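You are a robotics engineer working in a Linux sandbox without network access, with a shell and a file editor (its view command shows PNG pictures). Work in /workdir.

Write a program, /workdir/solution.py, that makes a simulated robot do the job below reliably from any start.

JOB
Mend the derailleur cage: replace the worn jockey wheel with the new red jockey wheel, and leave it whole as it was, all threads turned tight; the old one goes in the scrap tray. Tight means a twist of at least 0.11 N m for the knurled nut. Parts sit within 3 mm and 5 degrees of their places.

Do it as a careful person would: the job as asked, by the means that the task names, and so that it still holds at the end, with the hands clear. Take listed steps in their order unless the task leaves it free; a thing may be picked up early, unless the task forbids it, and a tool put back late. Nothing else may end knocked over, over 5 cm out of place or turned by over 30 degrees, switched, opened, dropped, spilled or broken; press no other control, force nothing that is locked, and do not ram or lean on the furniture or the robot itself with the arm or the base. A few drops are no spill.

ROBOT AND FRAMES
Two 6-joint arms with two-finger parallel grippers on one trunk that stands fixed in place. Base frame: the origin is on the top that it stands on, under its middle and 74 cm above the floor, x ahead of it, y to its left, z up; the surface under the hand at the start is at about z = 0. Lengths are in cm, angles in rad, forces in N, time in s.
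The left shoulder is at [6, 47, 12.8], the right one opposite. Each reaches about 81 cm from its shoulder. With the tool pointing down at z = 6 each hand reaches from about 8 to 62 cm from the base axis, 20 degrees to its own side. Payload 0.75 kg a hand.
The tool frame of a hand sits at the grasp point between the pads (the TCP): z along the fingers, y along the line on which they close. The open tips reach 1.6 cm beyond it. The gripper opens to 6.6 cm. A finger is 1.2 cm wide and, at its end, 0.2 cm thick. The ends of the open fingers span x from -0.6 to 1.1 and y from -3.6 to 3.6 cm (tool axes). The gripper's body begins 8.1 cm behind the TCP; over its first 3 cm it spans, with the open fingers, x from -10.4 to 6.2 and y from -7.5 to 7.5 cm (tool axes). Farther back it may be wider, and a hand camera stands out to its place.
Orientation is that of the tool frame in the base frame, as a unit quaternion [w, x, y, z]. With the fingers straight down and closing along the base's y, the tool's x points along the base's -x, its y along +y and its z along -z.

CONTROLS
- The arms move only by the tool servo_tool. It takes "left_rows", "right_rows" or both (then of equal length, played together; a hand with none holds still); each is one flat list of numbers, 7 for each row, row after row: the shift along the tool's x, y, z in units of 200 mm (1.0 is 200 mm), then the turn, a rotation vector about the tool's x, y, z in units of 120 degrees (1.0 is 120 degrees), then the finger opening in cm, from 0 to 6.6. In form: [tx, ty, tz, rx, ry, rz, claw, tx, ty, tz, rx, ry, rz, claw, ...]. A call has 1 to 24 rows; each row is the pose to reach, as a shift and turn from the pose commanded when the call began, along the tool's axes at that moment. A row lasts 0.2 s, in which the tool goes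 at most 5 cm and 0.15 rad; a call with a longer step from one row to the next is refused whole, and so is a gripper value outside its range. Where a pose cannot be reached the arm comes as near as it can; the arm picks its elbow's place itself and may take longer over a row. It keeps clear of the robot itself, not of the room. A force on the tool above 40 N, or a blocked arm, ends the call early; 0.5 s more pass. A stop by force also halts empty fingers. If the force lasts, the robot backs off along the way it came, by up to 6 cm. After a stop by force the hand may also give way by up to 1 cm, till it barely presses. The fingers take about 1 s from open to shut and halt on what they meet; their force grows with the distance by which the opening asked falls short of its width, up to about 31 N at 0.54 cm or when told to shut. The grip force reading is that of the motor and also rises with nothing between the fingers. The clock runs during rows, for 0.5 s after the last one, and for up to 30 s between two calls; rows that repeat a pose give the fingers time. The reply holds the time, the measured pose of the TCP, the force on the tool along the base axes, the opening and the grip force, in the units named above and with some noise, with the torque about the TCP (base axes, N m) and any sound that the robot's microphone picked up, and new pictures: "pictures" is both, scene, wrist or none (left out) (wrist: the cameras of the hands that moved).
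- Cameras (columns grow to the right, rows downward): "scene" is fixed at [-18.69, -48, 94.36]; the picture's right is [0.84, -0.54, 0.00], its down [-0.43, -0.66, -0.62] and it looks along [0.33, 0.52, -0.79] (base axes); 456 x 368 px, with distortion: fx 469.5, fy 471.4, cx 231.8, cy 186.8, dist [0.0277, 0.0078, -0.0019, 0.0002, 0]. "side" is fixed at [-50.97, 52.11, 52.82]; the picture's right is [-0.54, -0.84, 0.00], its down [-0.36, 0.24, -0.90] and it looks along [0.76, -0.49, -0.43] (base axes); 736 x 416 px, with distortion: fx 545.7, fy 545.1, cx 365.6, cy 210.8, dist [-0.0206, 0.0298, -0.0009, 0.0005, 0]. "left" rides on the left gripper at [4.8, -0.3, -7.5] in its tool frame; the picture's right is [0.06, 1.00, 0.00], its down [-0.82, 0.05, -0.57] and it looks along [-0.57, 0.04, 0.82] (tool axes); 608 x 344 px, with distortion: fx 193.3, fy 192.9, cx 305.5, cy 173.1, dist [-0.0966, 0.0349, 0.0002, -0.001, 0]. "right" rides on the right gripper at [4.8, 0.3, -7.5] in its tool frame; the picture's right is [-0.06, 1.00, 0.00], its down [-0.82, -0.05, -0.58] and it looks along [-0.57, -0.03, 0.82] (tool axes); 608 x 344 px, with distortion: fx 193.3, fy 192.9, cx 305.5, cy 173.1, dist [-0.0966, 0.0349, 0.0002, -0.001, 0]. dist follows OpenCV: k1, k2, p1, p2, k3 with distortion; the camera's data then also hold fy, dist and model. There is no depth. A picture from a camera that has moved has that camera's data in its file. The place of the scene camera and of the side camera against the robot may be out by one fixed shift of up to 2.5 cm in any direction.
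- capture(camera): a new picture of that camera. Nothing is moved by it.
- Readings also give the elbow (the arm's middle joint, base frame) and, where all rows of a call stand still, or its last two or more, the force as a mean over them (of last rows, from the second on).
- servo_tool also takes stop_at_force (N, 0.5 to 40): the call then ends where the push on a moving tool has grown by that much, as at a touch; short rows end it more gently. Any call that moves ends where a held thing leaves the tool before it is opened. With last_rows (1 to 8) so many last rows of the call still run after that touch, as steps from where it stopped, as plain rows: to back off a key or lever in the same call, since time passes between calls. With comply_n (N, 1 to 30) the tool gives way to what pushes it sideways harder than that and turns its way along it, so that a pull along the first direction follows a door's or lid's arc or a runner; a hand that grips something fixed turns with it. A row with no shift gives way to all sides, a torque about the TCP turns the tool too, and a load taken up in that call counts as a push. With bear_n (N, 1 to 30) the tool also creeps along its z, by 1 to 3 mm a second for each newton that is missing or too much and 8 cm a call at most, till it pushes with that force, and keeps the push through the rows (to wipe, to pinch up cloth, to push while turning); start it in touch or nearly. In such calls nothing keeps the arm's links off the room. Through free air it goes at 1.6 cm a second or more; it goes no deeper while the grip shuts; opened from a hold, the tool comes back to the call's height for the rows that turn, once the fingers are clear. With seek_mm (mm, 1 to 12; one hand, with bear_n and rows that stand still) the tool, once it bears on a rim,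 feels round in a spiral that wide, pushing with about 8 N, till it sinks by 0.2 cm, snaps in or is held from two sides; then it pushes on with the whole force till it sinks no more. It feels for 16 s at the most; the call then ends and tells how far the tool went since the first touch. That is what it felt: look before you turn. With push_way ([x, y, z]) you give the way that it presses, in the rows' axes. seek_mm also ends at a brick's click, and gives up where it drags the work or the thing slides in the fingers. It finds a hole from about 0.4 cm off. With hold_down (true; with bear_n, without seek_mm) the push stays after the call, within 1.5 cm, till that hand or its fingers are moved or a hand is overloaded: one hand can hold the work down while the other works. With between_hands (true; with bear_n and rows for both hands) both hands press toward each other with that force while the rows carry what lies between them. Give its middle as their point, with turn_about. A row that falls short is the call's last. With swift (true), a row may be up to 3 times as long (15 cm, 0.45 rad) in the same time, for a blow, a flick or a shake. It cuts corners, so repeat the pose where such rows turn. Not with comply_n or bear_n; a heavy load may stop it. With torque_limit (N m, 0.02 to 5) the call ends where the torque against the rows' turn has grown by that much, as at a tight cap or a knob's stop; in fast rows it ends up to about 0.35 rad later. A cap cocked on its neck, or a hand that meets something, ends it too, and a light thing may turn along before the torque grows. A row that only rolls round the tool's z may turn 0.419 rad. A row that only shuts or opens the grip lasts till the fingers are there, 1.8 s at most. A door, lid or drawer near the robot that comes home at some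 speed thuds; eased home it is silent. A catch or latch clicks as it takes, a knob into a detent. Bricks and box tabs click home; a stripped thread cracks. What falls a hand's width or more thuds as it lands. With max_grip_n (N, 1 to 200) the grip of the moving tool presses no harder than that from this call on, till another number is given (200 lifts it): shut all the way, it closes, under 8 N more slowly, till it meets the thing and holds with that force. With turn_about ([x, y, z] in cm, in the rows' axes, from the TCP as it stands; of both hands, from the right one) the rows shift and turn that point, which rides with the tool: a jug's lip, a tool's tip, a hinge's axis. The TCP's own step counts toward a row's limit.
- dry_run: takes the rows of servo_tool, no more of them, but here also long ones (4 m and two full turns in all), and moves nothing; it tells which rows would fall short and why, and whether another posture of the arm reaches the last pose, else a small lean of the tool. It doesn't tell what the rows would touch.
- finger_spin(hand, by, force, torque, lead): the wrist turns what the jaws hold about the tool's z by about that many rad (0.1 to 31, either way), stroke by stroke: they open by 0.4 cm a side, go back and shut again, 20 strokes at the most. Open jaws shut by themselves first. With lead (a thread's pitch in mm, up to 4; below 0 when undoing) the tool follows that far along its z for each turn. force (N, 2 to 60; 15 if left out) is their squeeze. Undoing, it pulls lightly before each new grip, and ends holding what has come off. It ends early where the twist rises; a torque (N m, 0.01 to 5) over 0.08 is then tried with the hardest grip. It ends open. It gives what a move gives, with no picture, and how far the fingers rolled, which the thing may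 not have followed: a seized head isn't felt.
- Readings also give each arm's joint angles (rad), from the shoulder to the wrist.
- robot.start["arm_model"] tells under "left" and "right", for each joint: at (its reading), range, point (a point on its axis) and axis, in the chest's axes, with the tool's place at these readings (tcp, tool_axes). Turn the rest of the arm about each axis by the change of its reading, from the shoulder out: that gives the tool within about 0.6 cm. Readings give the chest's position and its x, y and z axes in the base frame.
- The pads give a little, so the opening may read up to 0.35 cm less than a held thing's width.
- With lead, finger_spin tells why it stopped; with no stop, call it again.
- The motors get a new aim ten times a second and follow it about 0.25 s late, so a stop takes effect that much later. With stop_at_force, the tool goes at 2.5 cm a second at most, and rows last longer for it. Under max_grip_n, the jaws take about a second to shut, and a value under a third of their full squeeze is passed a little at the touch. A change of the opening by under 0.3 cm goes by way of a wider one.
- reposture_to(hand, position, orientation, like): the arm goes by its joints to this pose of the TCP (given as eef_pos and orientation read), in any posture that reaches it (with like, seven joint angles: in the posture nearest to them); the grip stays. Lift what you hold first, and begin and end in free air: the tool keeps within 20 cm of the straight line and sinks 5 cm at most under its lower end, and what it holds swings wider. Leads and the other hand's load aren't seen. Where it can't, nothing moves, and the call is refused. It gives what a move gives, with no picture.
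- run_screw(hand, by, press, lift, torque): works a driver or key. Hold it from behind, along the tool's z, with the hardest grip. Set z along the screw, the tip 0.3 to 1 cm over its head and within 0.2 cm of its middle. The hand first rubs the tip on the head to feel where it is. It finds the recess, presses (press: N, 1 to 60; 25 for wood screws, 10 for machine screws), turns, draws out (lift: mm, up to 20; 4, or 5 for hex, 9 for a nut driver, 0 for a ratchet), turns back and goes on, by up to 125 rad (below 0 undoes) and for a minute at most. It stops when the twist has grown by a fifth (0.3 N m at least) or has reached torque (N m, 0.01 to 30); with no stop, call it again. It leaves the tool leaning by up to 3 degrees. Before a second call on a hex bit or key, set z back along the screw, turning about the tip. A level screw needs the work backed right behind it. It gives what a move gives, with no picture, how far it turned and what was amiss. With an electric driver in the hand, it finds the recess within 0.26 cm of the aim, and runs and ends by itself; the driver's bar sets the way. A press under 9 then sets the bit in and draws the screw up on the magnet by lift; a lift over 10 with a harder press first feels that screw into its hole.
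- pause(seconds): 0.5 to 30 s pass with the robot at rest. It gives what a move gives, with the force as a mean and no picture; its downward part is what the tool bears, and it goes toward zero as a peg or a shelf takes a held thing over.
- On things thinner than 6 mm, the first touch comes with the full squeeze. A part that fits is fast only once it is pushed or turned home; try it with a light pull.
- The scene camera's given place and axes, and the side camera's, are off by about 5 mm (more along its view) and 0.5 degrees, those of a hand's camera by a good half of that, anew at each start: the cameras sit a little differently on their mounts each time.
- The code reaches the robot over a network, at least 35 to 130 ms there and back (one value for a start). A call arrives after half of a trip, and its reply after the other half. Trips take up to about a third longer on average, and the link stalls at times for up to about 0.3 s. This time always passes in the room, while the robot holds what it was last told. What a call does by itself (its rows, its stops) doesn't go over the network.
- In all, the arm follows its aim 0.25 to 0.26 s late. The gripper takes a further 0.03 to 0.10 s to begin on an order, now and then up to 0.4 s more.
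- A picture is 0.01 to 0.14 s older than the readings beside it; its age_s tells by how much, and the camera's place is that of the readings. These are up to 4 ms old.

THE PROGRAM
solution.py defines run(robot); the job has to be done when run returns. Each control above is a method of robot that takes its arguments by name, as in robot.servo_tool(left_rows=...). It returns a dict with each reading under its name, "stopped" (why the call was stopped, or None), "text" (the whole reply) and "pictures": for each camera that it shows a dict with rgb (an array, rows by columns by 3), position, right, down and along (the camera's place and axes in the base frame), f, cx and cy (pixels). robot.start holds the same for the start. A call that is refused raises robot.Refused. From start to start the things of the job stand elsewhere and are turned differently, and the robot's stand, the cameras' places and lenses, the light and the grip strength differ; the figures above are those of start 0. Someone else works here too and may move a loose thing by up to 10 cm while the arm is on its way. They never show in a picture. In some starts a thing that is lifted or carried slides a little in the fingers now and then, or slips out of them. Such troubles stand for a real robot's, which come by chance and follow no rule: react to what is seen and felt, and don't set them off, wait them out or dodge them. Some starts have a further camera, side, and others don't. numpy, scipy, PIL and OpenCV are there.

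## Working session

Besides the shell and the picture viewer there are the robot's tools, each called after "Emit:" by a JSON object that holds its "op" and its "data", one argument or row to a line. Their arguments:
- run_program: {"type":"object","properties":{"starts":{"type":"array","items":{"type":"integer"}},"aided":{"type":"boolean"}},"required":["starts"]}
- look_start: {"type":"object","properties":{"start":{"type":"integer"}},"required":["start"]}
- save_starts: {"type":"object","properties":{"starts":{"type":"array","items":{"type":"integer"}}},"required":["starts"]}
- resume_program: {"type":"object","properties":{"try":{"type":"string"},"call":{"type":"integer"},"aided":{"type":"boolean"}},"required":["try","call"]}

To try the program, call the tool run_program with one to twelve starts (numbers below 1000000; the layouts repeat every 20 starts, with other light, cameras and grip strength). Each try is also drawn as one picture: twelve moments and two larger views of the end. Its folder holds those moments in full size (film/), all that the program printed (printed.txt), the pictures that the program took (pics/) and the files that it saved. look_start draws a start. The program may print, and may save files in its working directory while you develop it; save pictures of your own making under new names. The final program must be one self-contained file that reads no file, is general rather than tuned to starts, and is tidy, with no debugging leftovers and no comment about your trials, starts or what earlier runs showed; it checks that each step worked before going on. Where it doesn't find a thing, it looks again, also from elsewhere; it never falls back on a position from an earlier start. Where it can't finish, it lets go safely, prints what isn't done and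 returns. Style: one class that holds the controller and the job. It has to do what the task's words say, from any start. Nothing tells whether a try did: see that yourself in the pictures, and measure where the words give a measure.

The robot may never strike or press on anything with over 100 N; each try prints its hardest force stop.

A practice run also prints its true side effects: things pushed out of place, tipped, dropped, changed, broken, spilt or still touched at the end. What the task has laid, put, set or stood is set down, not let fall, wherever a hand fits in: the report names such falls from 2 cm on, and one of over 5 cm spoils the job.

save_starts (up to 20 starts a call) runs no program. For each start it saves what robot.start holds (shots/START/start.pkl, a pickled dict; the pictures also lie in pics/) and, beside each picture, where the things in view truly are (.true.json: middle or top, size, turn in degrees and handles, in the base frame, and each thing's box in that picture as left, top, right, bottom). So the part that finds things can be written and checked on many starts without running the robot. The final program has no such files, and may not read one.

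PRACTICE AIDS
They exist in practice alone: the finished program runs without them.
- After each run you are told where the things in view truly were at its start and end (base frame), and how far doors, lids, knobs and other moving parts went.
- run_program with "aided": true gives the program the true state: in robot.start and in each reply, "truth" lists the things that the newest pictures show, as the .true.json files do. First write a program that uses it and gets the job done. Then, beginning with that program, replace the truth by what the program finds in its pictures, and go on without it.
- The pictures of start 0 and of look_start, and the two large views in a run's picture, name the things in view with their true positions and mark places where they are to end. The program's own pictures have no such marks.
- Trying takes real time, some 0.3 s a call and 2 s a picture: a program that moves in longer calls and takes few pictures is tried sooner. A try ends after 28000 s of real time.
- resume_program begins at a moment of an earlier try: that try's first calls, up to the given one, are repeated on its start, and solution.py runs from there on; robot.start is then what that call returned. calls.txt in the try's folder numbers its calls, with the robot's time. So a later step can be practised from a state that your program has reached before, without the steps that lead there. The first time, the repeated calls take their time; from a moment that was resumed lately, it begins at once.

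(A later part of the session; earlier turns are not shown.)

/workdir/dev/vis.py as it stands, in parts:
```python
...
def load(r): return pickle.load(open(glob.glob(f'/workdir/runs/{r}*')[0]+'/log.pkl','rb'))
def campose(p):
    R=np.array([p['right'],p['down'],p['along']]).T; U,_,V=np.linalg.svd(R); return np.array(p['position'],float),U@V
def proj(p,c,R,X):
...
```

View /workdir/v/a.png

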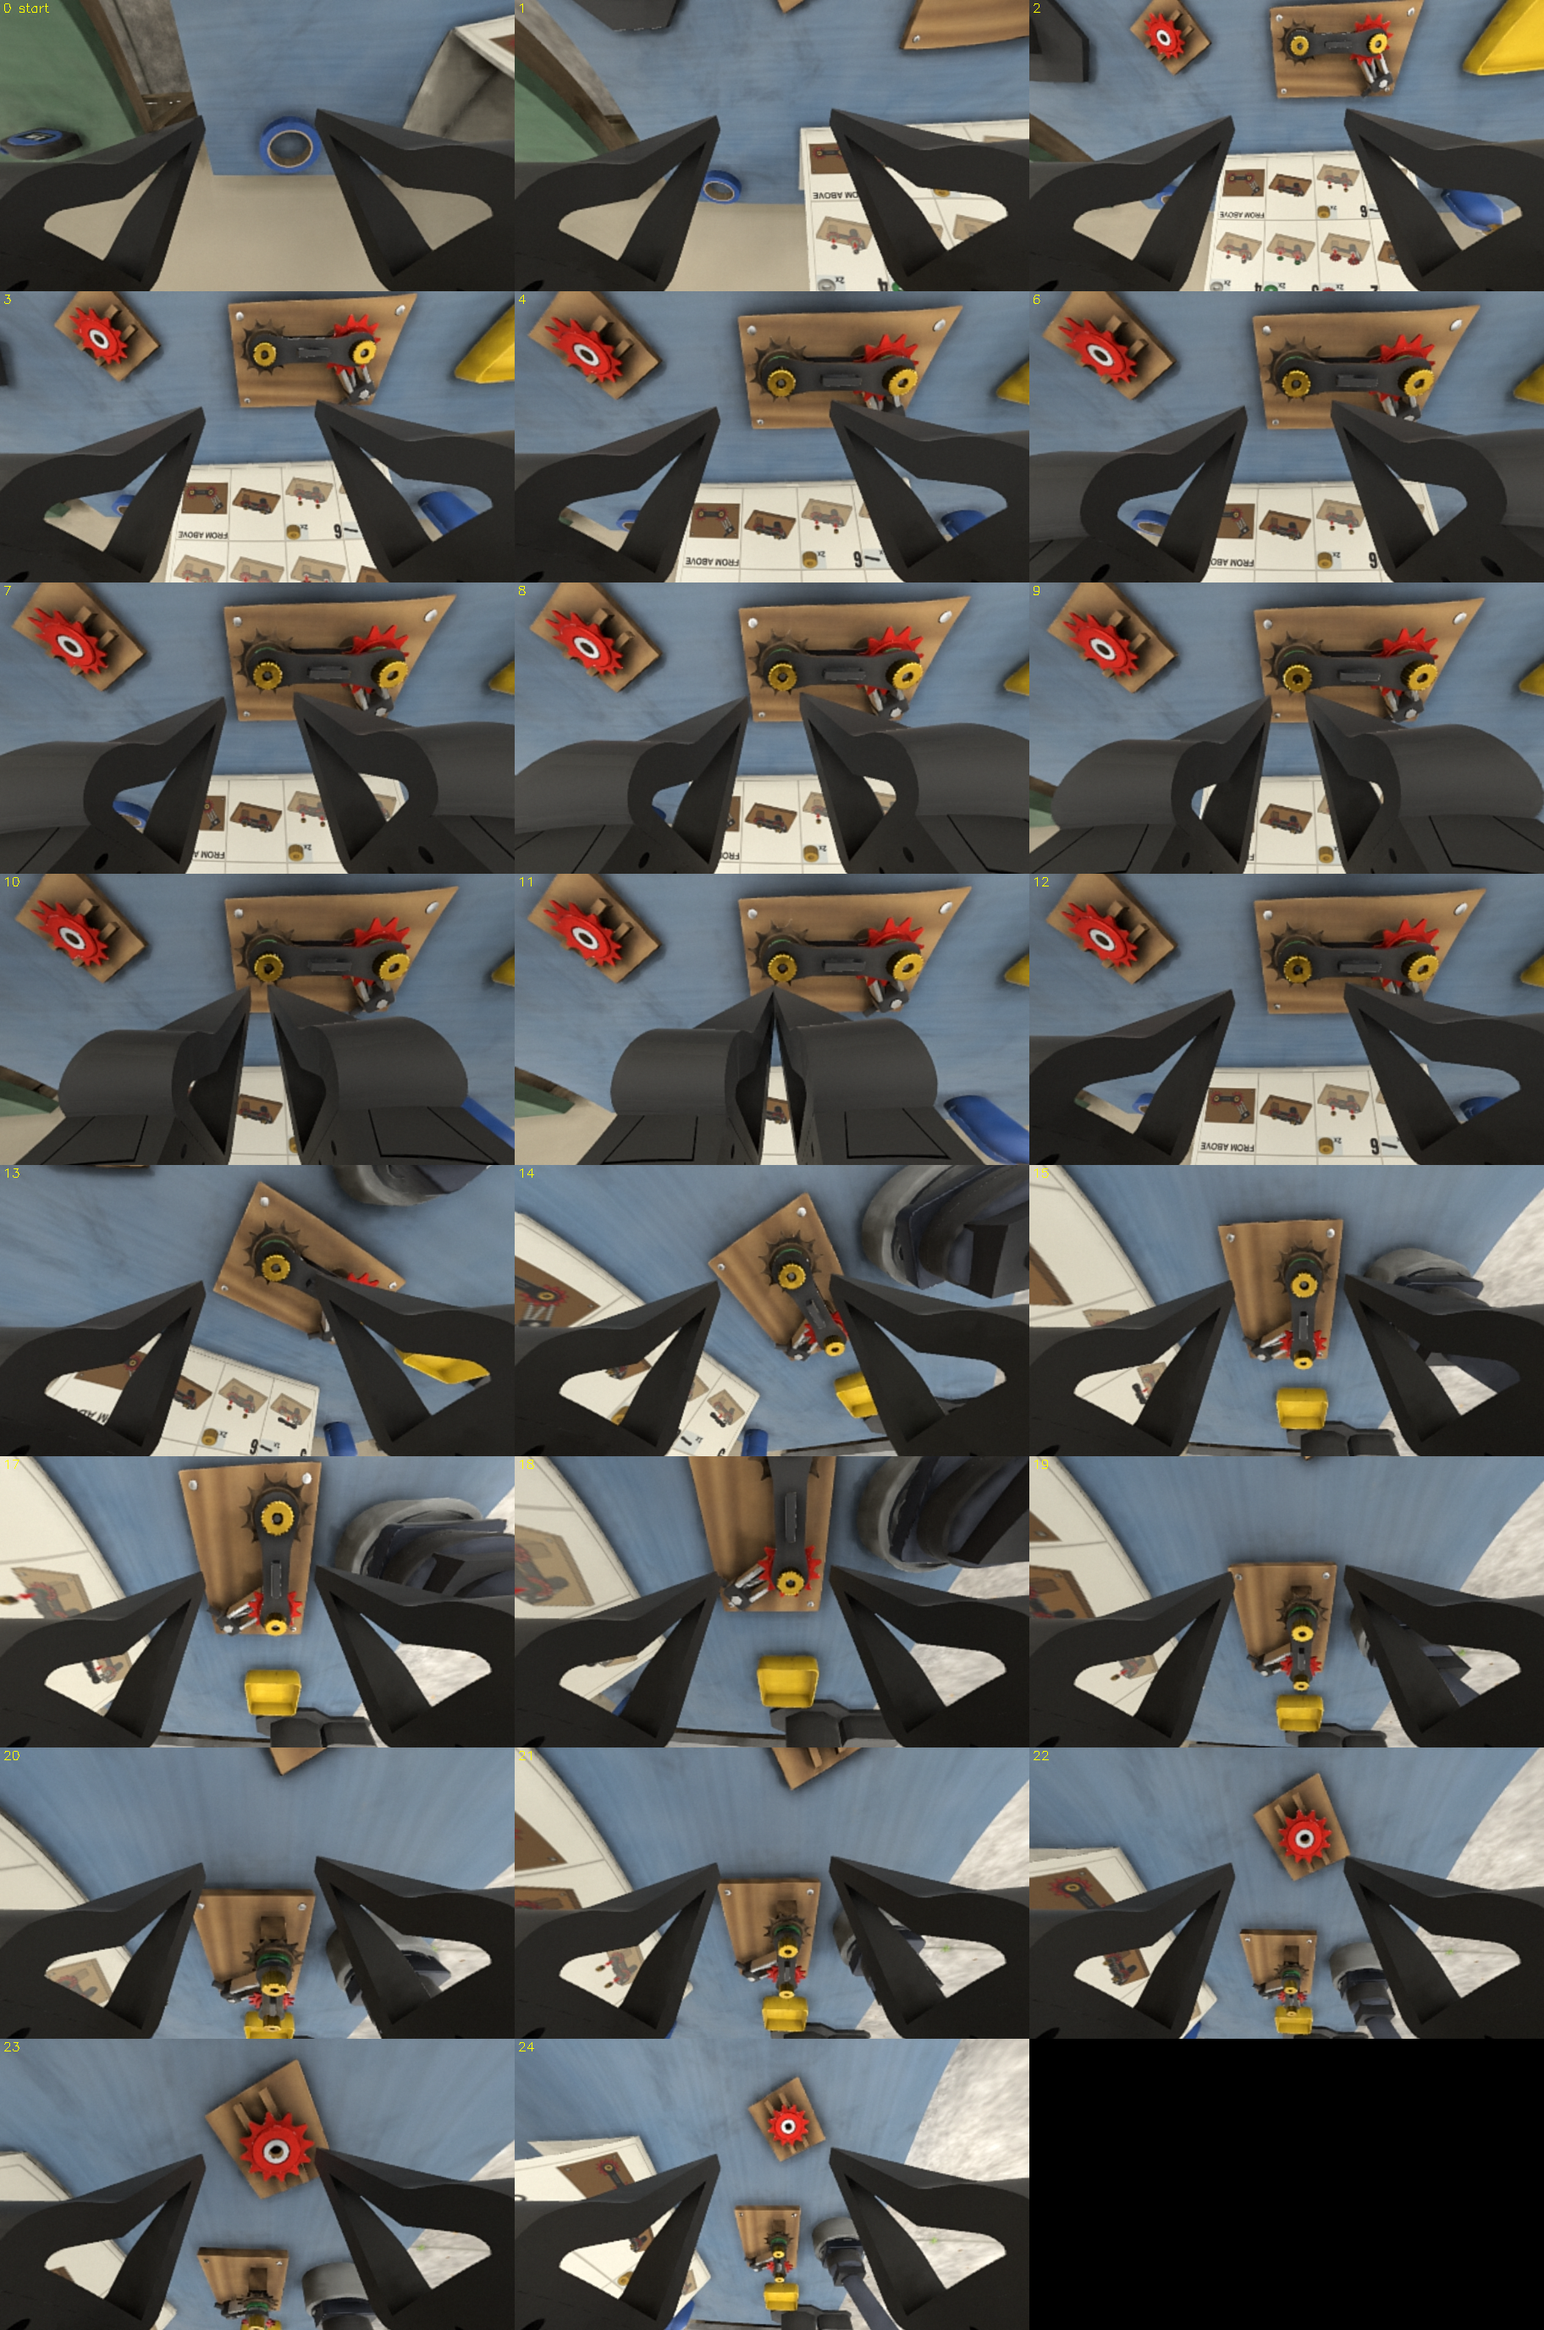

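Emit:
{"op": "save_starts", "data": {
  "starts": [120,221,322,423,524,625,726,827,928,1029,1130,1231,1332,1433,1534,1635,1736,1837,1938,2039]
}}

```text
shots/120: start.pkl, pics/000_scene.true.json, pics/000_right.true.json, pics/000_left.true.json, pics/000_side.true.json
shots/221: start.pkl, pics/000_scene.true.json, pics/000_right.true.json, pics/000_left.true.json, pics/000_side.true.json
shots/322: start.pkl, pics/000_scene.true.json, pics/000_right.true.json, pics/000_left.true.json, pics/000_side.true.json
shots/423: start.pkl, pics/000_scene.true.json, pics/000_right.true.json, pics/000_left.true.json, pics/000_side.true.json
shots/524: start.pkl, pics/000_scene.true.json, pics/000_right.true.json, pics/000_left.true.json, pics/000_side.true.json
shots/625: start.pkl, pics/000_scene.true.json, pics/000_right.true.json, pics/000_left.true.json, pics/000_side.true.json
shots/726: start.pkl, pics/000_scene.true.json, pics/000_right.true.json, pics/000_left.true.json, pics/000_side.true.json
shots/827: start.pkl, pics/000_scene.true.json, pics/000_right.true.json, pics/000_left.true.json, pics/000_side.true.json
start 928: the simulator could not run this start; take another
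shots/1029: start.pkl, pics/000_scene.true.json, pics/000_right.true.json, pics/000_left.true.json, pics/000_side.true.json
shots/1130: start.pkl, pics/000_scene.true.json, pics/000_right.true.json, pics/000_left.true.json, pics/000_side.true.json
shots/1231: start.pkl, pics/000_scene.true.json, pics/000_right.true.json, pics/000_left.true.json, pics/000_side.true.json
shots/1332: start.pkl, pics/000_scene.true.json, pics/000_right.true.json, pics/000_left.true.json, pics/000_side.true.json
shots/1433: start.pkl, pics/000_scene.true.json, pics/000_right.true.json, pics/000_left.true.json, pics/000_side.true.json
shots/1534: start.pkl, pics/000_scene.true.json, pics/000_right.true.json, pics/000_left.true.json, pics/000_side.true.json
start 1635: the simulator could not run this start; take another
shots/1736: start.pkl, pics/000_scene.true.json, pics/000_right.true.json, pics/000_left.true.json, pics/000_side.true.json
shots/1837: start.pkl, pics/000_scene.true.json, pics/000_right.true.json, pics/000_left.true.json, pics/000_side.true.json
shots/1938: start.pkl, pics/000_scene.true.json, pics/000_right.true.json, pics/000_left.true.json, pics/000_side.true.json
shots/2039: start.pkl, pics/000_scene.true.json, pics/000_right.true.json, pics/000_left.true.json, pics/000_side.true.json
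```

```bash
cd /workdir && rm dev/D.pkl; df -h . | tail -1; python3 - <<'E'
import pickle,json,glob,numpy as np,cv2
np.set_printoptions(precision=1,suppress=True,linewidth=200)
ims=[]
for s in [120, 221, 322, 423, 524, 625, 726, 827, 928, 1029, 1130, 1231, 1332, 1433, 1534, 1635, 1736, 1837, 1938, 2039]:
    st=pickle.load(open(f'shots/{s}/start.pkl','rb')); T={}
    for f in glob.glob(f'shots/{s}/pics/*.true.json')+glob.glob(f'shots/{s%20}/pics/*.true.json'):
        for t in json.load(open(f))['things']:
            if 'centre' in t: T.setdefault(t['name'],t)
    g=lambda n:(T[n]['centre'][:2],T[n]['yaw']) if n in T else None
    print(s,list(st['pictures'])[3:],st['pictures']['right']['f'],st['arm_model']['right']['point'][1][:2],np.array(st['right_eef_pos']),np.array(st['left_eef_pos']),g('cage plate'),g('wheel rest'),g('leaflet'),g('scrap tray'))
    ims.append(cv2.resize(st['pictures']['scene']['rgb'][...,::-1],(304,245),interpolation=cv2.INTER_AREA))
cv2.imwrite('v/a.png',np.vstack([np.hstack(ims[i:i+5]) for i in range(0,20,5)]))
E
```

```text
/dev/vda        252G  1.9G   80G   3% /
120 ['side'] 193.3 [6.0, -47.0] [34.9 -5.  24. ] [30.3 28.9 33.8] ([12.0, 0.0], -90.0) ([10.4, -23.2], -62.0) ([43.2, -1.1], -88.0) ([12.0, 28.0], -90.0)
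221 ['side'] 193.3 [6.0, -47.0] [ 39.4 -47.   20.2] [27.6 22.2 32. ] ([12.0, 0.0], -90.0) ([15.0, -22.1], -119.0) ([41.9, -10.5], -77.0) ([12.0, 28.0], -90.0)
322 ['side'] 193.3 [6.0, -47.0] [28.6 -2.  24. ] [33.3 25.3 24.3] ([12.0, 0.0], -90.0) ([16.7, -26.3], -97.0) ([41.5, -12.0], -78.0) ([12.0, 28.0], -90.0)
423 ['side'] 193.3 [6.0, -47.0] [34.9 -5.3 24. ] [27.7 22.1 30.9] ([12.0, 0.0], -90.0) ([11.3, -20.3], -113.0) ([42.4, -11.7], -106.0) ([12.0, 28.0], -90.0)
524 ['side'] 193.3 [6.0, -47.0] [ 39.5 -47.   20.2] [35.9 34.1 24.4] ([12.0, 0.0], -90.0) ([11.8, -26.6], -85.0) ([38.7, 7.0], -72.0) ([12.0, 28.0], -90.0)
625 ['side'] 193.3 [6.0, -47.0] [ 31.2 -16.5  24.2] [33.7 10.6 24.1] ([12.0, -5.0], -90.0) ([5.5, -17.8], -53.0) ([45.4, -9.9], -99.0) ([12.0, 23.0], -90.0)
726 ['side'] 193.3 [6.0, -47.0] [ 39.5 -47.   20.2] [31.4 27.8 32. ] ([12.0, 0.0], -90.0) ([1.7, -15.5], -55.0) ([39.4, -5.9], -100.0) ([12.0, 28.0], -90.0)
827 ['side'] 193.3 [6.0, -47.0] [ 32.1 -14.5  24.2] [33.8 10.2 24.1] ([12.0, -5.0], -90.0) ([16.5, -24.2], -67.0) ([42.8, -12.8], -76.0) ([12.0, 23.0], -90.0)Traceback (most recent call last):
  File "<stdin>", line 5, in <module>
FileNotFoundError: [Errno 2] No such file or directory: 'shots/928/start.pkl'
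```

```bash
cd /workdir && python3 - <<'E'
import pickle,json,glob,numpy as np,cv2
np.set_printoptions(precision=1,suppress=True,linewidth=200)
ims=[]
for k,s in enumerate([120, 221, 322, 423, 524, 625, 726, 827, 8, 1029, 1130, 1231, 1332, 1433, 1534, 15, 1736, 1837, 1938, 2039]):
    st=pickle.load(open(f'shots/{s}/start.pkl','rb')); T={}
    for f in glob.glob(f'shots/{s}/pics/*.true.json')+glob.glob(f'shots/{s%20}/pics/*.true.json'):
        for t in json.load(open(f))['things']:
            if 'centre' in t: T.setdefault(t['name'],t)
    g=lambda n:(T[n]['centre'][:2],T[n]['yaw']) if n in T else None
    if k>7: print(s,list(st['pictures'])[3:],st['pictures']['right']['f'],np.array(st['right_eef_pos']),np.array(st['left_eef_pos']),g('wheel rest'),g('leaflet'))
    ims.append(cv2.resize(st['pictures']['scene']['rgb'][...,::-1],(304,245),interpolation=cv2.INTER_AREA))
cv2.imwrite('v/a.png',np.vstack([np.hstack(ims[i:i+5]) for i in range(0,20,5)]))
E
```

```text
8 ['side'] 193.3 [28.5 -3.8 26.3] [31.6 27.4 24.3] ([10.0, -26.8], -73.0) ([36.8, 6.5], -105.0)
1029 ['side'] 193.3 [ 39.5 -47.   20.2] [33.5 25.  24.3] ([20.0, -17.6], -96.0) ([43.4, -11.2], -82.0)
1130 ['side'] 193.3 [34.8 -5.4 24.1] [30.9 28.3 32.5] ([16.3, -24.7], -64.0) ([41.1, -5.8], -104.0)
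1231 ['side'] 193.3 [28.9 -0.7 23.1] [33.2 25.4 28.2] ([12.6, -25.2], -98.0) ([40.4, -1.2], -71.0)
1332 ['side'] 193.3 [ 39.5 -46.9  20.2] [35.4 35.3 24.3] ([19.5, -23.5], -92.0) ([44.8, -0.6], -82.0)
1433 ['side'] 193.3 [ 30.1 -18.6  24.3] [32.7 13.5 24.2] ([4.6, -27.4], -97.0) ([40.0, -6.2], -100.0)
1534 ['side'] 193.3 [28.8 -0.7 23.2] [27.4 22.6 31.1] ([5.3, -24.1], -124.0) ([38.4, -6.9], -105.0)
15 ['side'] 193.3 [ 39.5 -47.   20.2] [41.6 33.9 24.2] ([17.2, -24.0], -99.0) ([35.4, 7.2], -98.0)
1736 ['side'] 193.3 [ 39.5 -46.9  20.2] [30.1 29.1 31.2] ([15.4, -20.2], -124.0) ([37.2, -10.3], -87.0)
1837 ['side'] 193.3 [28.7 -2.1 24. ] [30.5 28.7 32.4] ([13.2, -18.4], -94.0) ([40.9, 0.3], -100.0)
1938 ['side'] 193.3 [ 39.5 -47.   20.2] [33.1 35.  24.4] ([22.1, -25.8], -97.0) ([40.5, 6.7], -76.0)
2039 ['side'] 193.3 [28.5 -3.4 24.1] [35.5 28.3 24.3] ([11.1, -18.8], -118.0) ([39.8, -7.9], -103.0)
```

View /workdir/v/a.png

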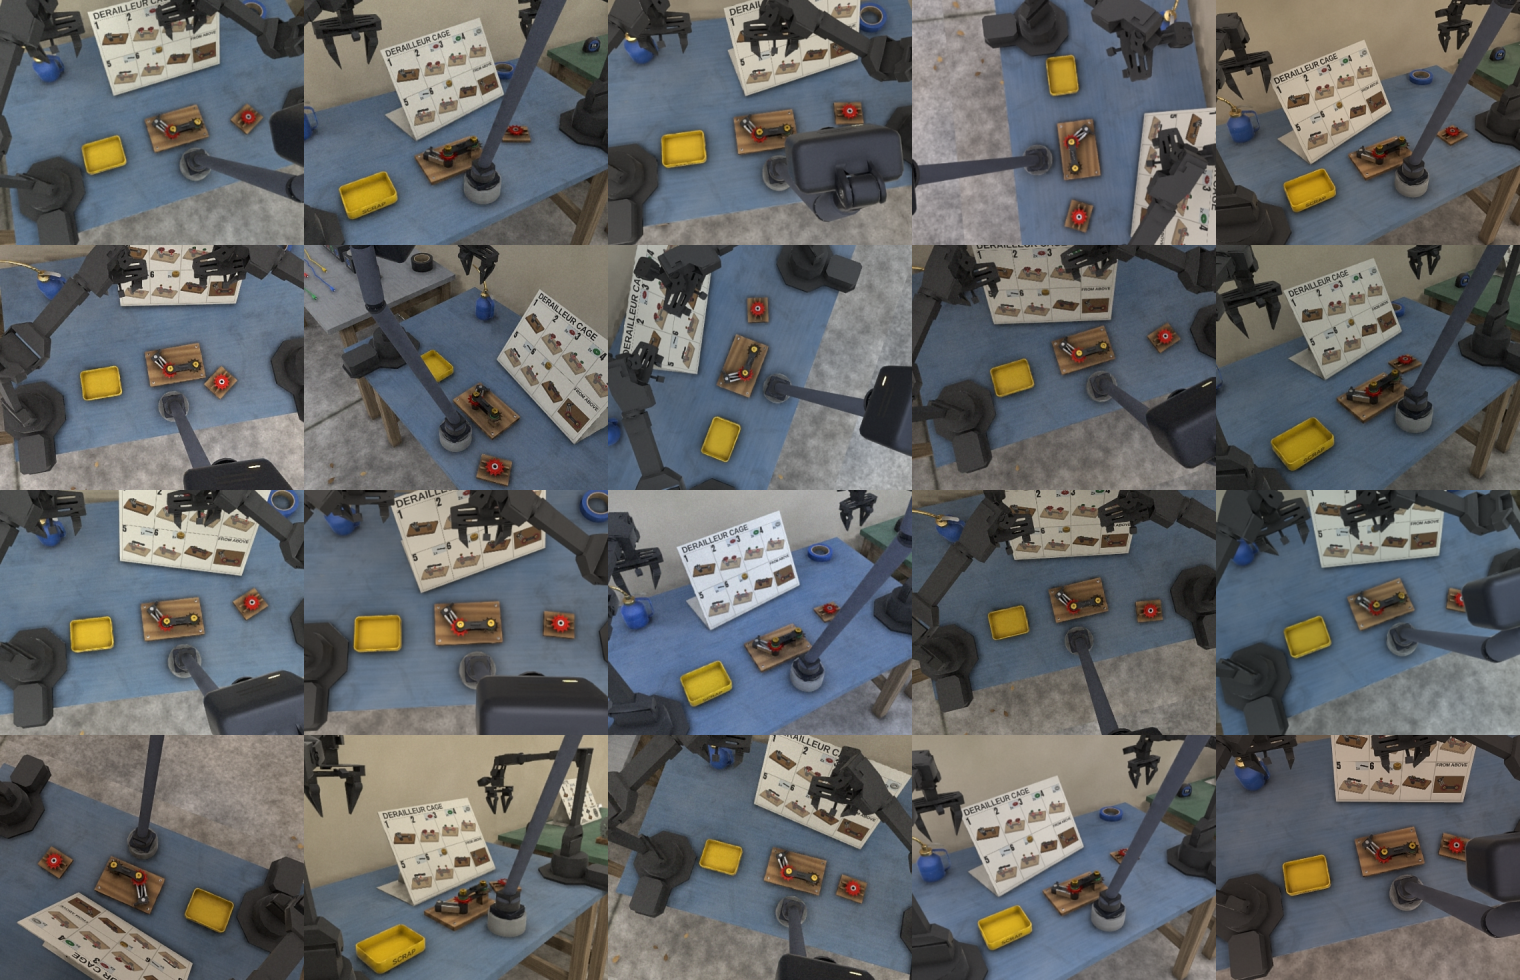

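```bash
mkdir -p /workdir/src && cd /workdir && cat > src/10_geo.py <<'E'
"""Mend a derailleur cage: swap its worn jockey wheel for the new red one.

Lengths are in cm and poses are 4 x 4 matrices. Unless said otherwise they are
given in the jig frame: its origin is on the table under the middle of the cage,
y runs along the cage and z points up.
"""
from types import SimpleNamespace as Record

import cv2
import numpy as np
from scipy.spatial.transform import Rotation

UP = np.array([0.0, 0.0, 1.0])
JOINTS = [0, 1, 3, 4, 5, 6]
FRICTION = np.array([5.3, 9.8, 9.0, 2.5, 2.3, 6.0]) * 1e-3  # rad by which a joint trails its aim
SAG = np.array([0, 20 / 45, 9 / 30, 0, 0, 0]) * 1e-3        # rad for each cm of overhang
TIP = 1.6                                                   # finger tips beyond the TCP
OPEN = 6.6

# Edges of one finger in the tool frame, with y counted from its pad: start, end, free side.
FINGER_EDGES = [
    ([0.80, 0.0, 1.60], [-0.12, 0.0, 1.60], [0, -1, 0]),
    ([-0.15, 0.003, 1.60], [-2.30, 0.599, -4.36], [0, -1, 0]),
    ([0.84, 0.308, 1.49], [1.65, 1.913, -2.36], [0, 1, 0]),
    ([-1.72, 2.502, -4.85], [-1.22, 2.311, -3.68], [0, -1, 0]),
    ([2.505, 1.53, -4.375], [2.555, 2.66, -4.33], [0, 0, 1]),
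]

BOARD_X, BOARD_Y, BOARD_TOP = (-4.0, 8.5), (-8.0, 11.5), 1.35
SCREW_INSET, SCREW_RADIUS, SCREW_TOP = 1.2, 0.38, 1.53
STUDS = np.array([[0, -4.2, 0], [0, 4.2, 0]])


# ---------------------------------------------------------------- geometry

def turn(vector):
    return Rotation.from_rotvec(vector).as_matrix()


def rotvec(matrix):
    return Rotation.from_matrix(matrix).as_rotvec()


def norm(vector):
    return np.linalg.norm(vector, axis=-1)


def pose(place=(0, 0, 0), axes=np.eye(3)):
    result = np.eye(4)
    result[:3, :3] = Rotation.from_matrix(axes).as_matrix()
    result[:3, 3] = place
    return result


def upright(place, yaw=0.0):
    return pose(place, turn(UP * yaw))


def hanging(place, yaw=0.0):
    """A tool pose with the fingers down; at yaw 0 they close along y."""
    return upright(place, yaw) @ np.diag([-1.0, 1, -1, 1])


def inv(matrix):
    return np.linalg.inv(matrix)


def carry(frame, points):
    return np.asarray(points, float) @ frame[:3, :3].T + frame[:3, 3]


def gap(start, end):
    """Shift and turn that lead from one pose to another."""
    return np.r_[end[:3, 3] - start[:3, 3], rotvec(end[:3, :3] @ start[:3, :3].T)]


def nudged(frame, step):
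    step = np.r_[step, np.zeros(6 - len(step))]
    return pose(frame[:3, 3] + step[:3], turn(step[3:]) @ frame[:3, :3])


def yaw_of(frame):
    return np.arctan2(-frame[0, 1], frame[1, 1])


def forward(chain, angles):
    """Tool pose and Jacobian of an arm, in the base frame."""
    frame, axes, points = np.eye(4), [], []
    for axis, point, angle in zip(chain.axes, chain.points, angles - chain.angles):
        axes.append(frame[:3, :3] @ axis)
        points.append(carry(frame, point))
        hinge = np.eye(4)
        hinge[:3, :3] = cv2.Rodrigues(axis * angle)[0]
        hinge[:3, 3] = point - hinge[:3, :3] @ point
        frame = frame @ hinge
    tool = frame @ chain.tool
    return tool, np.c_[np.cross(axes, tool[:3, 3] - points), axes].T


def inverse(chain, goal, angles):
    """Joint angles near the given ones that bring the tool to the goal."""
    for _ in range(40):
        tool, jacobian = forward(chain, angles)
        step = np.linalg.solve(jacobian.T @ jacobian + 1e-5 * np.eye(6), jacobian.T @ gap(tool, goal))
        angles = angles + step / max(1.0, norm(step) / 0.4)
        if norm(step) < 1e-3:
            break
    return angles


def sag(chain, angles):
    return SAG * forward(chain, angles)[1][2]
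E
cat > src/20_vis.py <<'E'


# ---------------------------------------------------------------- pictures

def make_view(picture, camera, gains):
    lens = np.array([[picture["f"], 0, picture["cx"]],
                     [0, picture.get("fy", picture["f"]), picture["cy"]], [0, 0, 1]])
    return Record(image=(picture["rgb"] * gains).astype(np.float32), camera=camera, lens=lens,
                  dist=np.array(picture.get("dist", np.zeros(5)), float))


def camera_pose(picture):
    return pose(picture["position"], np.array([picture[key] for key in ("right", "down", "along")]).T)


def project(view, points):
    local = carry(inv(view.camera), points)
    depth = np.maximum(local[..., 2], 0.05)
    x, y = local[..., 0] / depth, local[..., 1] / depth
    k1, k2, p1, p2, k3 = view.dist
    r = np.minimum(x * x + y * y, 4.0)
    bulge = 1 + r * (k1 + r * (k2 + r * k3))
    bent = np.stack([x * bulge + 2 * p1 * x * y + p2 * (r + 2 * x * x),
                     y * bulge + p1 * (r + 2 * y * y) + 2 * p2 * x * y], -1)
    return np.clip(bent * np.diag(view.lens)[:2] + view.lens[:2, 2], -1e4, 1e4)


def in_frame(view, pixels, margin=4):
    return np.all((pixels > margin) & (pixels < np.array(view.image.shape[1::-1]) - 1 - margin), axis=-1)


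def sample(image, pixels):
    pixels = pixels.astype(np.float32)
    return cv2.remap(image, pixels[..., 0], pixels[..., 1], cv2.INTER_LINEAR, borderMode=cv2.BORDER_REPLICATE)


def plan_view(view, centre, reach, cell):
    """The picture laid on the level plane through centre: points, colours, and which are seen."""
    steps = np.arange(-reach, reach + cell / 2, cell)
    x, y = np.meshgrid(steps, steps)
    points = np.stack([x, y, 0 * x], -1) + centre
    pixels = project(view, points)
    return points, sample(view.image, pixels), in_frame(view, pixels, 1)


def warmth(colour):
    return (colour[..., 0] - colour[..., 2]) / (colour.sum(-1) + 30)


def yellowness(colour):
    return (np.minimum(colour[..., 0], colour[..., 1]) - colour[..., 2]) / (colour.sum(-1) + 60)


def redness(colour):
    return (colour[..., 0] - colour[..., 1]) / (colour.sum(-1) + 30)


def is_wood(colour):
    return (warmth(colour) > 0.1) & (yellowness(colour) < 0.17) & (redness(colour) < 0.25)


def board_edge(inside, outside):
    return (warmth(inside) - warmth(outside)) * (warmth(inside) > 0.1) * (warmth(outside) < 0.0)


def screw_edge(inside, outside):
    pale = (abs(warmth(inside)) < 0.09) & (inside.sum(-1) > 0.7 * outside.sum(-1))
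    return (warmth(outside) - warmth(inside)) * (warmth(outside) > 0.1) * pale


def brass_edge(inside, outside):
    return (yellowness(inside) - yellowness(outside)) * (yellowness(inside) > 0.15)


def black_edge(inside, outside):
    black = (np.ptp(inside, axis=-1) < 25) & (inside.max(-1) < 110)
    return (outside.sum(-1) - inside.sum(-1)) / (outside.sum(-1) + 30) * black


def straight(start, end, outward, count):
    """A straight edge as points, tangents and outward directions."""
    start, end = np.array(start, float), np.array(end, float)
    points = start + (np.arange(count)[:, None] + 0.5) / count * (end - start)
    return np.stack(np.broadcast_arrays(points, (end - start) / norm(end - start), np.array(outward, float)))


def ring(centre, radius, count=36):
    """A round edge in the same form; a negative radius makes it a hole."""
    angles = np.arange(count) * 2 * np.pi / count
    outward = np.c_[np.cos(angles), np.sin(angles), 0 * angles]
    return np.stack([centre + radius * outward, np.cross(UP, outward), outward])


def silhouette(edge, height, frame, view):
    """The outline of an upright wall: its top edge where it faces away, else its foot."""
    points, tangents, outward = edge @ frame[:3, :3].T
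    points = points + frame[:3, 3]
    facing = ((view.camera[:3, 3] - points) * outward).sum(1) > 0
    return np.stack([points - height * facing[:, None] * frame[:3, 2], tangents, outward])


def board_outline(view):
    (x0, x1), (y0, y1), z = BOARD_X, BOARD_Y, BOARD_TOP
    sides = [straight([x, y0, z], [x, y1, z], [way, 0, 0], 60) for x, way in ((x0, -1), (x1, 1))]
    sides += [straight([x0, y, z], [x1, y, z], [0, way, 0], 36) for y, way in ((y0, -1), (y1, 1))]
    screws = [ring([x, y, SCREW_TOP], SCREW_RADIUS, 12)
              for x in (x0 + SCREW_INSET, x1 - SCREW_INSET) for y in (y0 + SCREW_INSET, y1 - SCREW_INSET)]
    return [(silhouette(np.hstack(sides), z, np.eye(4), view), board_edge), (np.hstack(screws), screw_edge)]


def finger_outline(opening):
    one = np.hstack([straight(*edge, int(4 + 3 * norm(np.subtract(*edge[:2])))) for edge in FINGER_EDGES])
    one[0, :, 1] += opening / 2
    return [(np.hstack([one, one * [1, -1, 1]]), black_edge)]


def find_edges(image, pixels, normals, reach, rate):
    """For each pixel, how far along its normal the best rated colour step lies, and its rating."""
    step, half = 0.25, 8
    span = int(reach / step) + 2 * half
    along = np.arange(-span, span + 1) * step
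    across = normals[:, ::-1] * [-0.7, 0.7]
    profile = sum(sample(image, (pixels + k * across)[:, None] + along[None, :, None] * normals[:, None])
                  for k in (-1, 0, 1)) / 3

    def shifted(by):
        return profile[:, 2 * half + by:len(along) - 2 * half + by]

    inside, outside, offsets = shifted(-half), shifted(half), along[2 * half:-2 * half]
    change = outside - inside
    change = change / ((change ** 2).sum(-1, keepdims=True) + 1e-6)
    steep = np.clip(((shifted(3) - shifted(-3)) * change).sum(-1), 0, 1)
    rating = np.maximum(rate(inside, outside), 0) * steep * (1 - 0.4 * (offsets / reach) ** 2)
    row, best = np.arange(len(pixels)), rating.argmax(1)
    window = profile[row[:, None], best[:, None] + np.arange(half, 3 * half + 1)]
    share = ((window - inside[row, best][:, None]) * change[row, best][:, None]).sum(-1)
    return offsets[best] + (0.5 - np.clip(share, 0.2, 0.8)).sum(1) * step / 0.6, rating[row, best]


def fit_outline(view, outline, frame, doubt, reaches):
    """Move an outline, which rides with the frame, onto the picture's edges.

    doubt holds the six standard deviations of the frame's place and turn. The result holds
    the moved frame, the information that the picture gave, and how many points fit.
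    """
    edges = np.hstack([edge for edge, _ in outline])
    bounds = np.cumsum([0] + [edge.shape[1] for edge, _ in outline])
    step, prior = np.zeros(6), np.diag(np.asarray(doubt, float) ** -2)

    def drawn(by, offset=0.0):
        return project(view, carry(nudged(frame, by) @ inv(frame), edges[0] + offset))

    for reach in reaches:
        pixels = drawn(step)
        normals = (drawn(step, 0.01 * edges[1]) - pixels)[:, ::-1] * [1, -1]
        normals *= (np.sign((normals * (drawn(step, 0.01 * edges[2]) - pixels)).sum(1))
                    / (norm(normals) + 1e-12))[:, None]
        offsets, ratings = np.hstack([find_edges(view.image, pixels[a:b], normals[a:b], reach, rate)
                                      for (_, rate), a, b in zip(outline, bounds, bounds[1:])])
        usable = (ratings > 0.05) & in_frame(view, pixels)
        found = pixels + offsets[:, None] * normals
        slopes = np.array([((drawn(step + 1e-4 * axis) - pixels) * normals).sum(1) / 1e-4 for axis in np.eye(6)]).T
        for _ in range(5):
            misses = ((drawn(step) - found) * normals).sum(1)
            weights = usable / (1 + (4 * misses / reach) ** 2) * (2 / reach) ** 2
            information = slopes.T * weights @ slopes
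            step -= np.linalg.solve(information + prior, slopes.T @ (weights * misses) + prior @ step)
    fits = usable & (abs(misses) < 1.0)
    return Record(frame=nudged(frame, step), information=information, count=fits.sum(),
                  share=fits.sum() / max(usable.sum(), 1), drawn=drawn(step), found=found, fits=fits, usable=usable)


def find_board(view, centre):
    """Rough pose of the jig in the view's frame, by matching a wooden rectangle, and the match (up to 1)."""
    cell = 0.5
    points, colours, seen = plan_view(view, np.r_[centre[:2], BOARD_TOP], 45, cell)
    dark = np.ptp(colours, axis=-1) < 0.15 * colours.max(-1) + 5
    votes = np.where(is_wood(colours), 1, np.where(dark | (warmth(colours) > 0.1), 0, -1)) * seen
    steps = np.arange(-14, 14.1, cell)
    grid = np.stack(np.meshgrid(steps, steps), -1)
    half = np.array([np.ptp(BOARD_X), np.ptp(BOARD_Y)]) / 2
    middle = np.array([np.mean(BOARD_X), np.mean(BOARD_Y), BOARD_TOP])
    best = (-1, None, 0)
    for yaw in np.arange(-np.pi / 2, np.pi / 2, np.pi / 36):
        beyond = (abs(grid @ turn(UP * yaw)[:2, :2]) - half).max(-1)
        inner, outer = beyond < 0, (beyond > 0.5) & (beyond < 2.5)
        match = cv2.filter2D(votes.astype(np.float32), -1, (inner / inner.sum() - outer / outer.sum()) / 2)
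        peak = np.unravel_index(match.argmax(), match.shape)
        if match[peak] > best[0]:
            best = (match[peak], points[peak], yaw)

    def brass_seen(jig):
        return sum((yellowness(plan_view(view, carry(jig, stud + 8.2 * UP), 2, 0.2)[1]) > 0.17).mean() ** 0.5
                   for stud in STUDS)

    return max((upright(best[1], best[2] + flip) @ pose(-middle) for flip in (0, np.pi)), key=brass_seen), best[0]
E
cat > dev/t1.py <<'E'
import pickle,glob
exec(open('/workdir/src/10_geo.py').read()+open('/workdir/src/20_vis.py').read())
np.set_printoptions(precision=2,suppress=True,linewidth=200)
for f in sorted(glob.glob('/workdir/shots/*/start.pkl'),key=lambda f:int(f.split('/')[-2])):
    st=pickle.load(open(f,'rb')); s=f.split('/')[-2]; o=[]
    for h in('right','left'):
        p=st['pictures'][h]; q=st[h+'_orientation']; T=pose(st[h+'_eef_pos'],Rotation.from_quat(np.roll(q,-1)).as_matrix())
        M=inv(T)@camera_pose(p); v=make_view(p,M,1.0)
        pts=np.array([[[1.5,y*(3.3+k),-4.9] for y in(-1,1) for k in np.linspace(.8,1.6,8)]])
        col=np.median(np.vstack([p['rgb'][-30:,30:100].reshape(-1,3),p['rgb'][-30:,-100:-30].reshape(-1,3)]),0)
        col=np.mean(np.vstack([p['rgb'][-30:,30:100].reshape(-1,3),p['rgb'][-30:,-100:-30].reshape(-1,3)]),0)
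        r=fit_outline(v,finger_outline(6.6),M,[.4]*3+[.007]*3,(30,20,12,8,4,2,2))
        o+=[col,gap(M,r.frame)[:3],r.count,round(r.share,2)]
    for c in('scene','side'):
        p=st['pictures'][c]; J,m=find_board(make_view(p,camera_pose(p),1.0),np.array([20.,0])); o+=[J[:2,3].round(1),round(np.degrees(yaw_of(J))),round(float(m),2)]
    print(s,*o)
E
time python3 dev/t1.py
```

```text
0 [29.14 27.51 23.66] [ 0.33  0.05 -0.34] 83 0.93 [30.7  28.8  26.14] [-0.25 -0.04  0.08] 88 0.87 [12.9 -0.9] 5 0.52 [11.9  2.6] 5 0.55
1 [37.74 33.89 28.39] [-0.31  0.33  0.04] 89 0.98 [50.11 46.82 38.83] [ 0.33 -0.11 -0.81] 85 1.0 [12.7 -0.2] 0 0.5 [11.4  0.6] 5 0.6
2 [36.34 34.95 32.82] [-0.    0.26 -0.27] 97 0.98 [28.22 25.2  21.8 ] [-0.13 -0.15  0.37] 96 0.98 [11.7  0.8] 0 0.62 [10.9  3.1] 5 0.56
3 [39.18 36.7  34.08] [ 0.19 -0.17 -0.23] 91 0.97 [38.52 35.21 31.49] [ 0.45 -0.22 -0.71] 89 0.96 [10.7  0.8] 0 0.86 [ 8.4 -4.1] -15 0.56
4 [32.6  29.21 26.2 ] [-0.36  0.03  0.31] 102 0.99 [30.69 28.14 25.78] [-0.13  0.12  0.23] 80 0.96 [11.7  0.3] 0 0.79 [10.1  2.9] 10 0.5
5 [32.72 30.41 27.77] [ 0.03  0.41 -0.2 ] 96 0.96 [31.23 30.93 29.38] [-0.2   0.56  0.33] 101 0.95 [12.7 -5.2] 0 0.78 [10.7 -7.2] 0 0.6
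6 [32.08 29.04 25.37] [-0.08 -0.14  0.02] 96 0.92 [34.63 32.25 28.73] [-0.13  0.09  0.23] 90 0.93 [11.2 -0.2] 0 0.83 [10.3 -3.9] -20 0.53
7 [22.52 22.66 20.83] [-0.26  0.17 -0.13] 95 0.94 [27.37 25.99 22.96] [ 0.02 -0.33 -0.27] 94 0.97 [11.7 -5.2] 0 0.68 [10.9 -2.9] 5 0.52
8 [32.08 30.77 27.82] [-0.03  0.16 -0.39] 97 1.0 [27.34 25.58 22.6 ] [ 0.23  0.09 -0.26] 99 0.98 [10.7 -0.2] 0 0.74 [ 9.4 -3.1] -15 0.51
9 [36.24 34.26 30.14] [-0.14 -0.14 -0.  ] 99 0.95 [30.85 27.37 22.76] [-0.23 -0.12 -0.16] 95 0.97 [12.7 -0.7] 0 0.45 [11.1  4.4] 10 0.5
10 [27.42 27.25 27.89] [-0.26  0.05  0.46] 104 0.99 [29.9  30.46 30.66] [-0.1  -0.26 -0.06] 97 0.97 [10.2 -0.7] 0 0.86 [9.7 2.8] 0 0.67
11 [37.64 35.3  32.97] [-0.09 -0.31  0.73] 103 0.98 [37.14 34.15 31.37] [ 0.21 -0.2  -0.11] 86 0.98 [11.1  3.9] 10 0.51 [ 9.6 -6. ] -5 0.66
12 [23.87 24.11 22.61] [0.05 0.02 0.6 ] 88 0.95 [30.31 29.31 26.3 ] [-0.59 -0.    0.75] 97 0.94 [11.2 -0.7] 0 0.82 [10.7  2.3] 0 0.68
13 [32.32 32.87 30.71] [ 0.39 -0.27 -0.51] 85 0.93 [33.02 31.75 29.47] [ 0.28 -0.08 -0.13] 103 1.0 [12.7 -5.2] 0 0.86 [12.4 -2.9] 5 0.51
14 [30.5  29.64 26.93] [-0.23  0.28  0.34] 102 0.97 [30.97 28.8  25.64] [ 0.14 -0.44 -0.4 ] 87 0.98 [11.7 -1.7] 0 0.82 [11.  -2.8] -10 0.51
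15 [29.71 27.55 24.69] [ 0.16 -0.2   0.05] 88 0.95 [26.33 24.02 20.71] [ 0.45  0.12 -0.35] 77 0.92 [12.2  0.8] 0 0.53 [ 9.9 -3.1] -15 0.41
16 [44.12 42.42 38.9 ] [ 0.23 -0.03  0.24] 101 1.0 [37.07 33.74 30.25] [ 0.02  0.29 -0.05] 97 0.95 [12.2  0.3] 0 0.86 [10.6 -6. ] -5 0.68
17 [30.81 31.5  30.3 ] [-0.25 -0.04 -0.24] 96 0.99 [25.1  22.43 19.52] [ 0.05  0.04 -0.52] 94 0.99 [10.7 -0.7] 0 0.84 [ 8.6 -2.5] -5 0.6
18 [35.63 32.13 27.63] [0.05 0.05 0.01] 103 1.0 [23.48 21.28 18.1 ] [ 0.12  0.04 -0.3 ] 90 0.97 [10.7  0.8] 0 0.83 [11.2 -2.2] 0 0.57
19 [33.87 31.78 27.36] [ 0.51  0.17 -0.37] 56 0.77 [34.77 31.52 27.79] [-0.16  0.01 -0.  ] 98 0.95 [ 34.7 -25.1] -45 0.51 [ 9.7 -3.4] -30 0.48
120 [44.53 43.53 40.33] [-0.52 -0.28  0.26] 100 0.97 [30.26 28.09 24.38] [ 0.06 -0.06 -0.59] 94 0.97 [10.7  0.8] 0 0.8 [10.5 -1.3] -10 0.53
221 [25.71 24.79 23.14] [ 0.57  0.06 -0.18] 85 0.98 [29.78 29.   26.  ] [ 0.13  0.05 -0.1 ] 96 0.96 [10.7  1.8] 0 0.63 [11.  -4.8] -10 0.66
322 [41.73 38.17 34.61] [0.06 0.2  0.  ] 91 0.91 [28.62 25.64 22.55] [-0.27  0.32  0.22] 98 0.95 [12.7  1.8] 0 0.7 [9.2 3.8] 0 0.51
423 [27.5  27.07 26.24] [-0.1   0.1   0.25] 98 0.94 [30.47 28.89 27.18] [ 0.41 -0.2  -0.08] 93 0.95 [11.7 -0.7] 0 0.87 [11.1 -1.5] -5 0.6
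524 [28.03 23.88 19.26] [-0.2  -0.04 -0.11] 80 0.96 [26.66 23.93 20.23] [ 0.08  0.01 -0.06] 94 0.96 [9.9 1.1] 5 0.52 [11.9 -3.9] 5 0.57
625 [44.53 41.67 38.46] [-0.43 -0.24  0.45] 100 0.94 [32.17 29.98 27.98] [-0.3  -0.08  0.65] 100 0.98 [10.7 -4.2] 0 0.79 [ 8.2 -7.2] 0 0.57
726 [28.79 28.12 25.84] [ 0.06 -0.07  0.35] 93 0.97 [18.81 17.83 16.28] [ 0.35 -0.14 -0.35] 87 0.97 [11.2 -2.2] 0 0.81 [10.9 -3.1] -15 0.56
827 [34.13 33.45 31.57] [ 0.02 -0.17 -0.19] 93 0.95 [25.42 24.47 22.67] [ 0.04  0.07 -0.33] 98 0.98 [10.7 -3.7] 0 0.84 [11.3 -2.8] 15 0.48
1029 [34.32 32.14 28.7 ] [-0.04  0.17  0.19] 81 0.92 [26.14 27.54 25.22] [ 0.04  0.07 -0.09] 97 0.99 [10.7 -0.2] 0 0.66 [ 8.1 -5. ] -5 0.59
1130 [41.02 38.99 34.25] [-0.54 -0.23  0.36] 99 0.94 [29.7  28.03 24.59] [-0.22 -0.24  0.62] 93 0.89 [9.7 0.3] 0 0.82 [ 9.8 -3.4] -20 0.57
1231 [34.38 30.91 26.89] [-0.05 -0.22  0.2 ] 101 0.97 [25.33 22.82 19.02] [ 0.07 -0.11  0.59] 92 0.92 [11.2  0.8] 0 0.67 [10.4  1.1] 5 0.54
1332 [32.55 31.49 30.11] [0.24 0.2  0.11] 92 1.0 [29.99 29.87 29.31] [ 0.32 -0.14 -0.23] 86 0.99 [11.2  0.3] 0 0.73 [11.7 -1.7] 0 0.73
1433 [28.92 28.27 25.24] [ 0.11  0.1  -0.02] 91 0.92 [22.67 21.94 18.63] [ 0.38 -0.08 -0.31] 99 1.0 [11.2 -4.7] 0 0.69 [ 9.2 -6.7] 0 0.55
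1534 [27.26 27.09 24.81] [-0.1   0.18 -0.11] 99 0.99 [32.88 32.01 29.41] [-0.1   0.04  0.47] 95 0.91 [10.7  0.8] 0 0.82 [ 8.6 -4.5] -5 0.66
1736 [30.66 29.99 26.18] [ 0.03 -0.07  0.03] 80 0.95 [26.81 26.67 23.62] [-0.43 -0.03  0.35] 97 0.93 [9.9 4.1] 5 0.53 [11.6 -5.5] -5 0.61
1837 [34.37 33.59 31.3 ] [-0.01  0.2   0.47] 101 0.94 [30.23 29.33 25.72] [-0.16  0.11  0.16] 100 0.97 [12.2  0.3] 0 0.75 [11.  -3.8] -10 0.59
1938 [31.47 30.51 27.83] [-0.09 -0.14 -0.28] 93 0.98 [42.13 39.03 34.54] [-0.25  0.28  0.25] 93 0.94 [9.9 2.1] 5 0.64 [10.7 -5.2] 0 0.8
2039 [36.79 34.61 31.82] [ 0.01 -0.04 -0.23] 96 0.95 [28.5  25.65 22.11] [-0.09 -0.06  0.31] 104 1.0 [11.7  0.8] 0 0.48 [11.2 -1.7] 0 0.53
real	0m16.245s
user	0m16.083s
sys	0m0.218s
```

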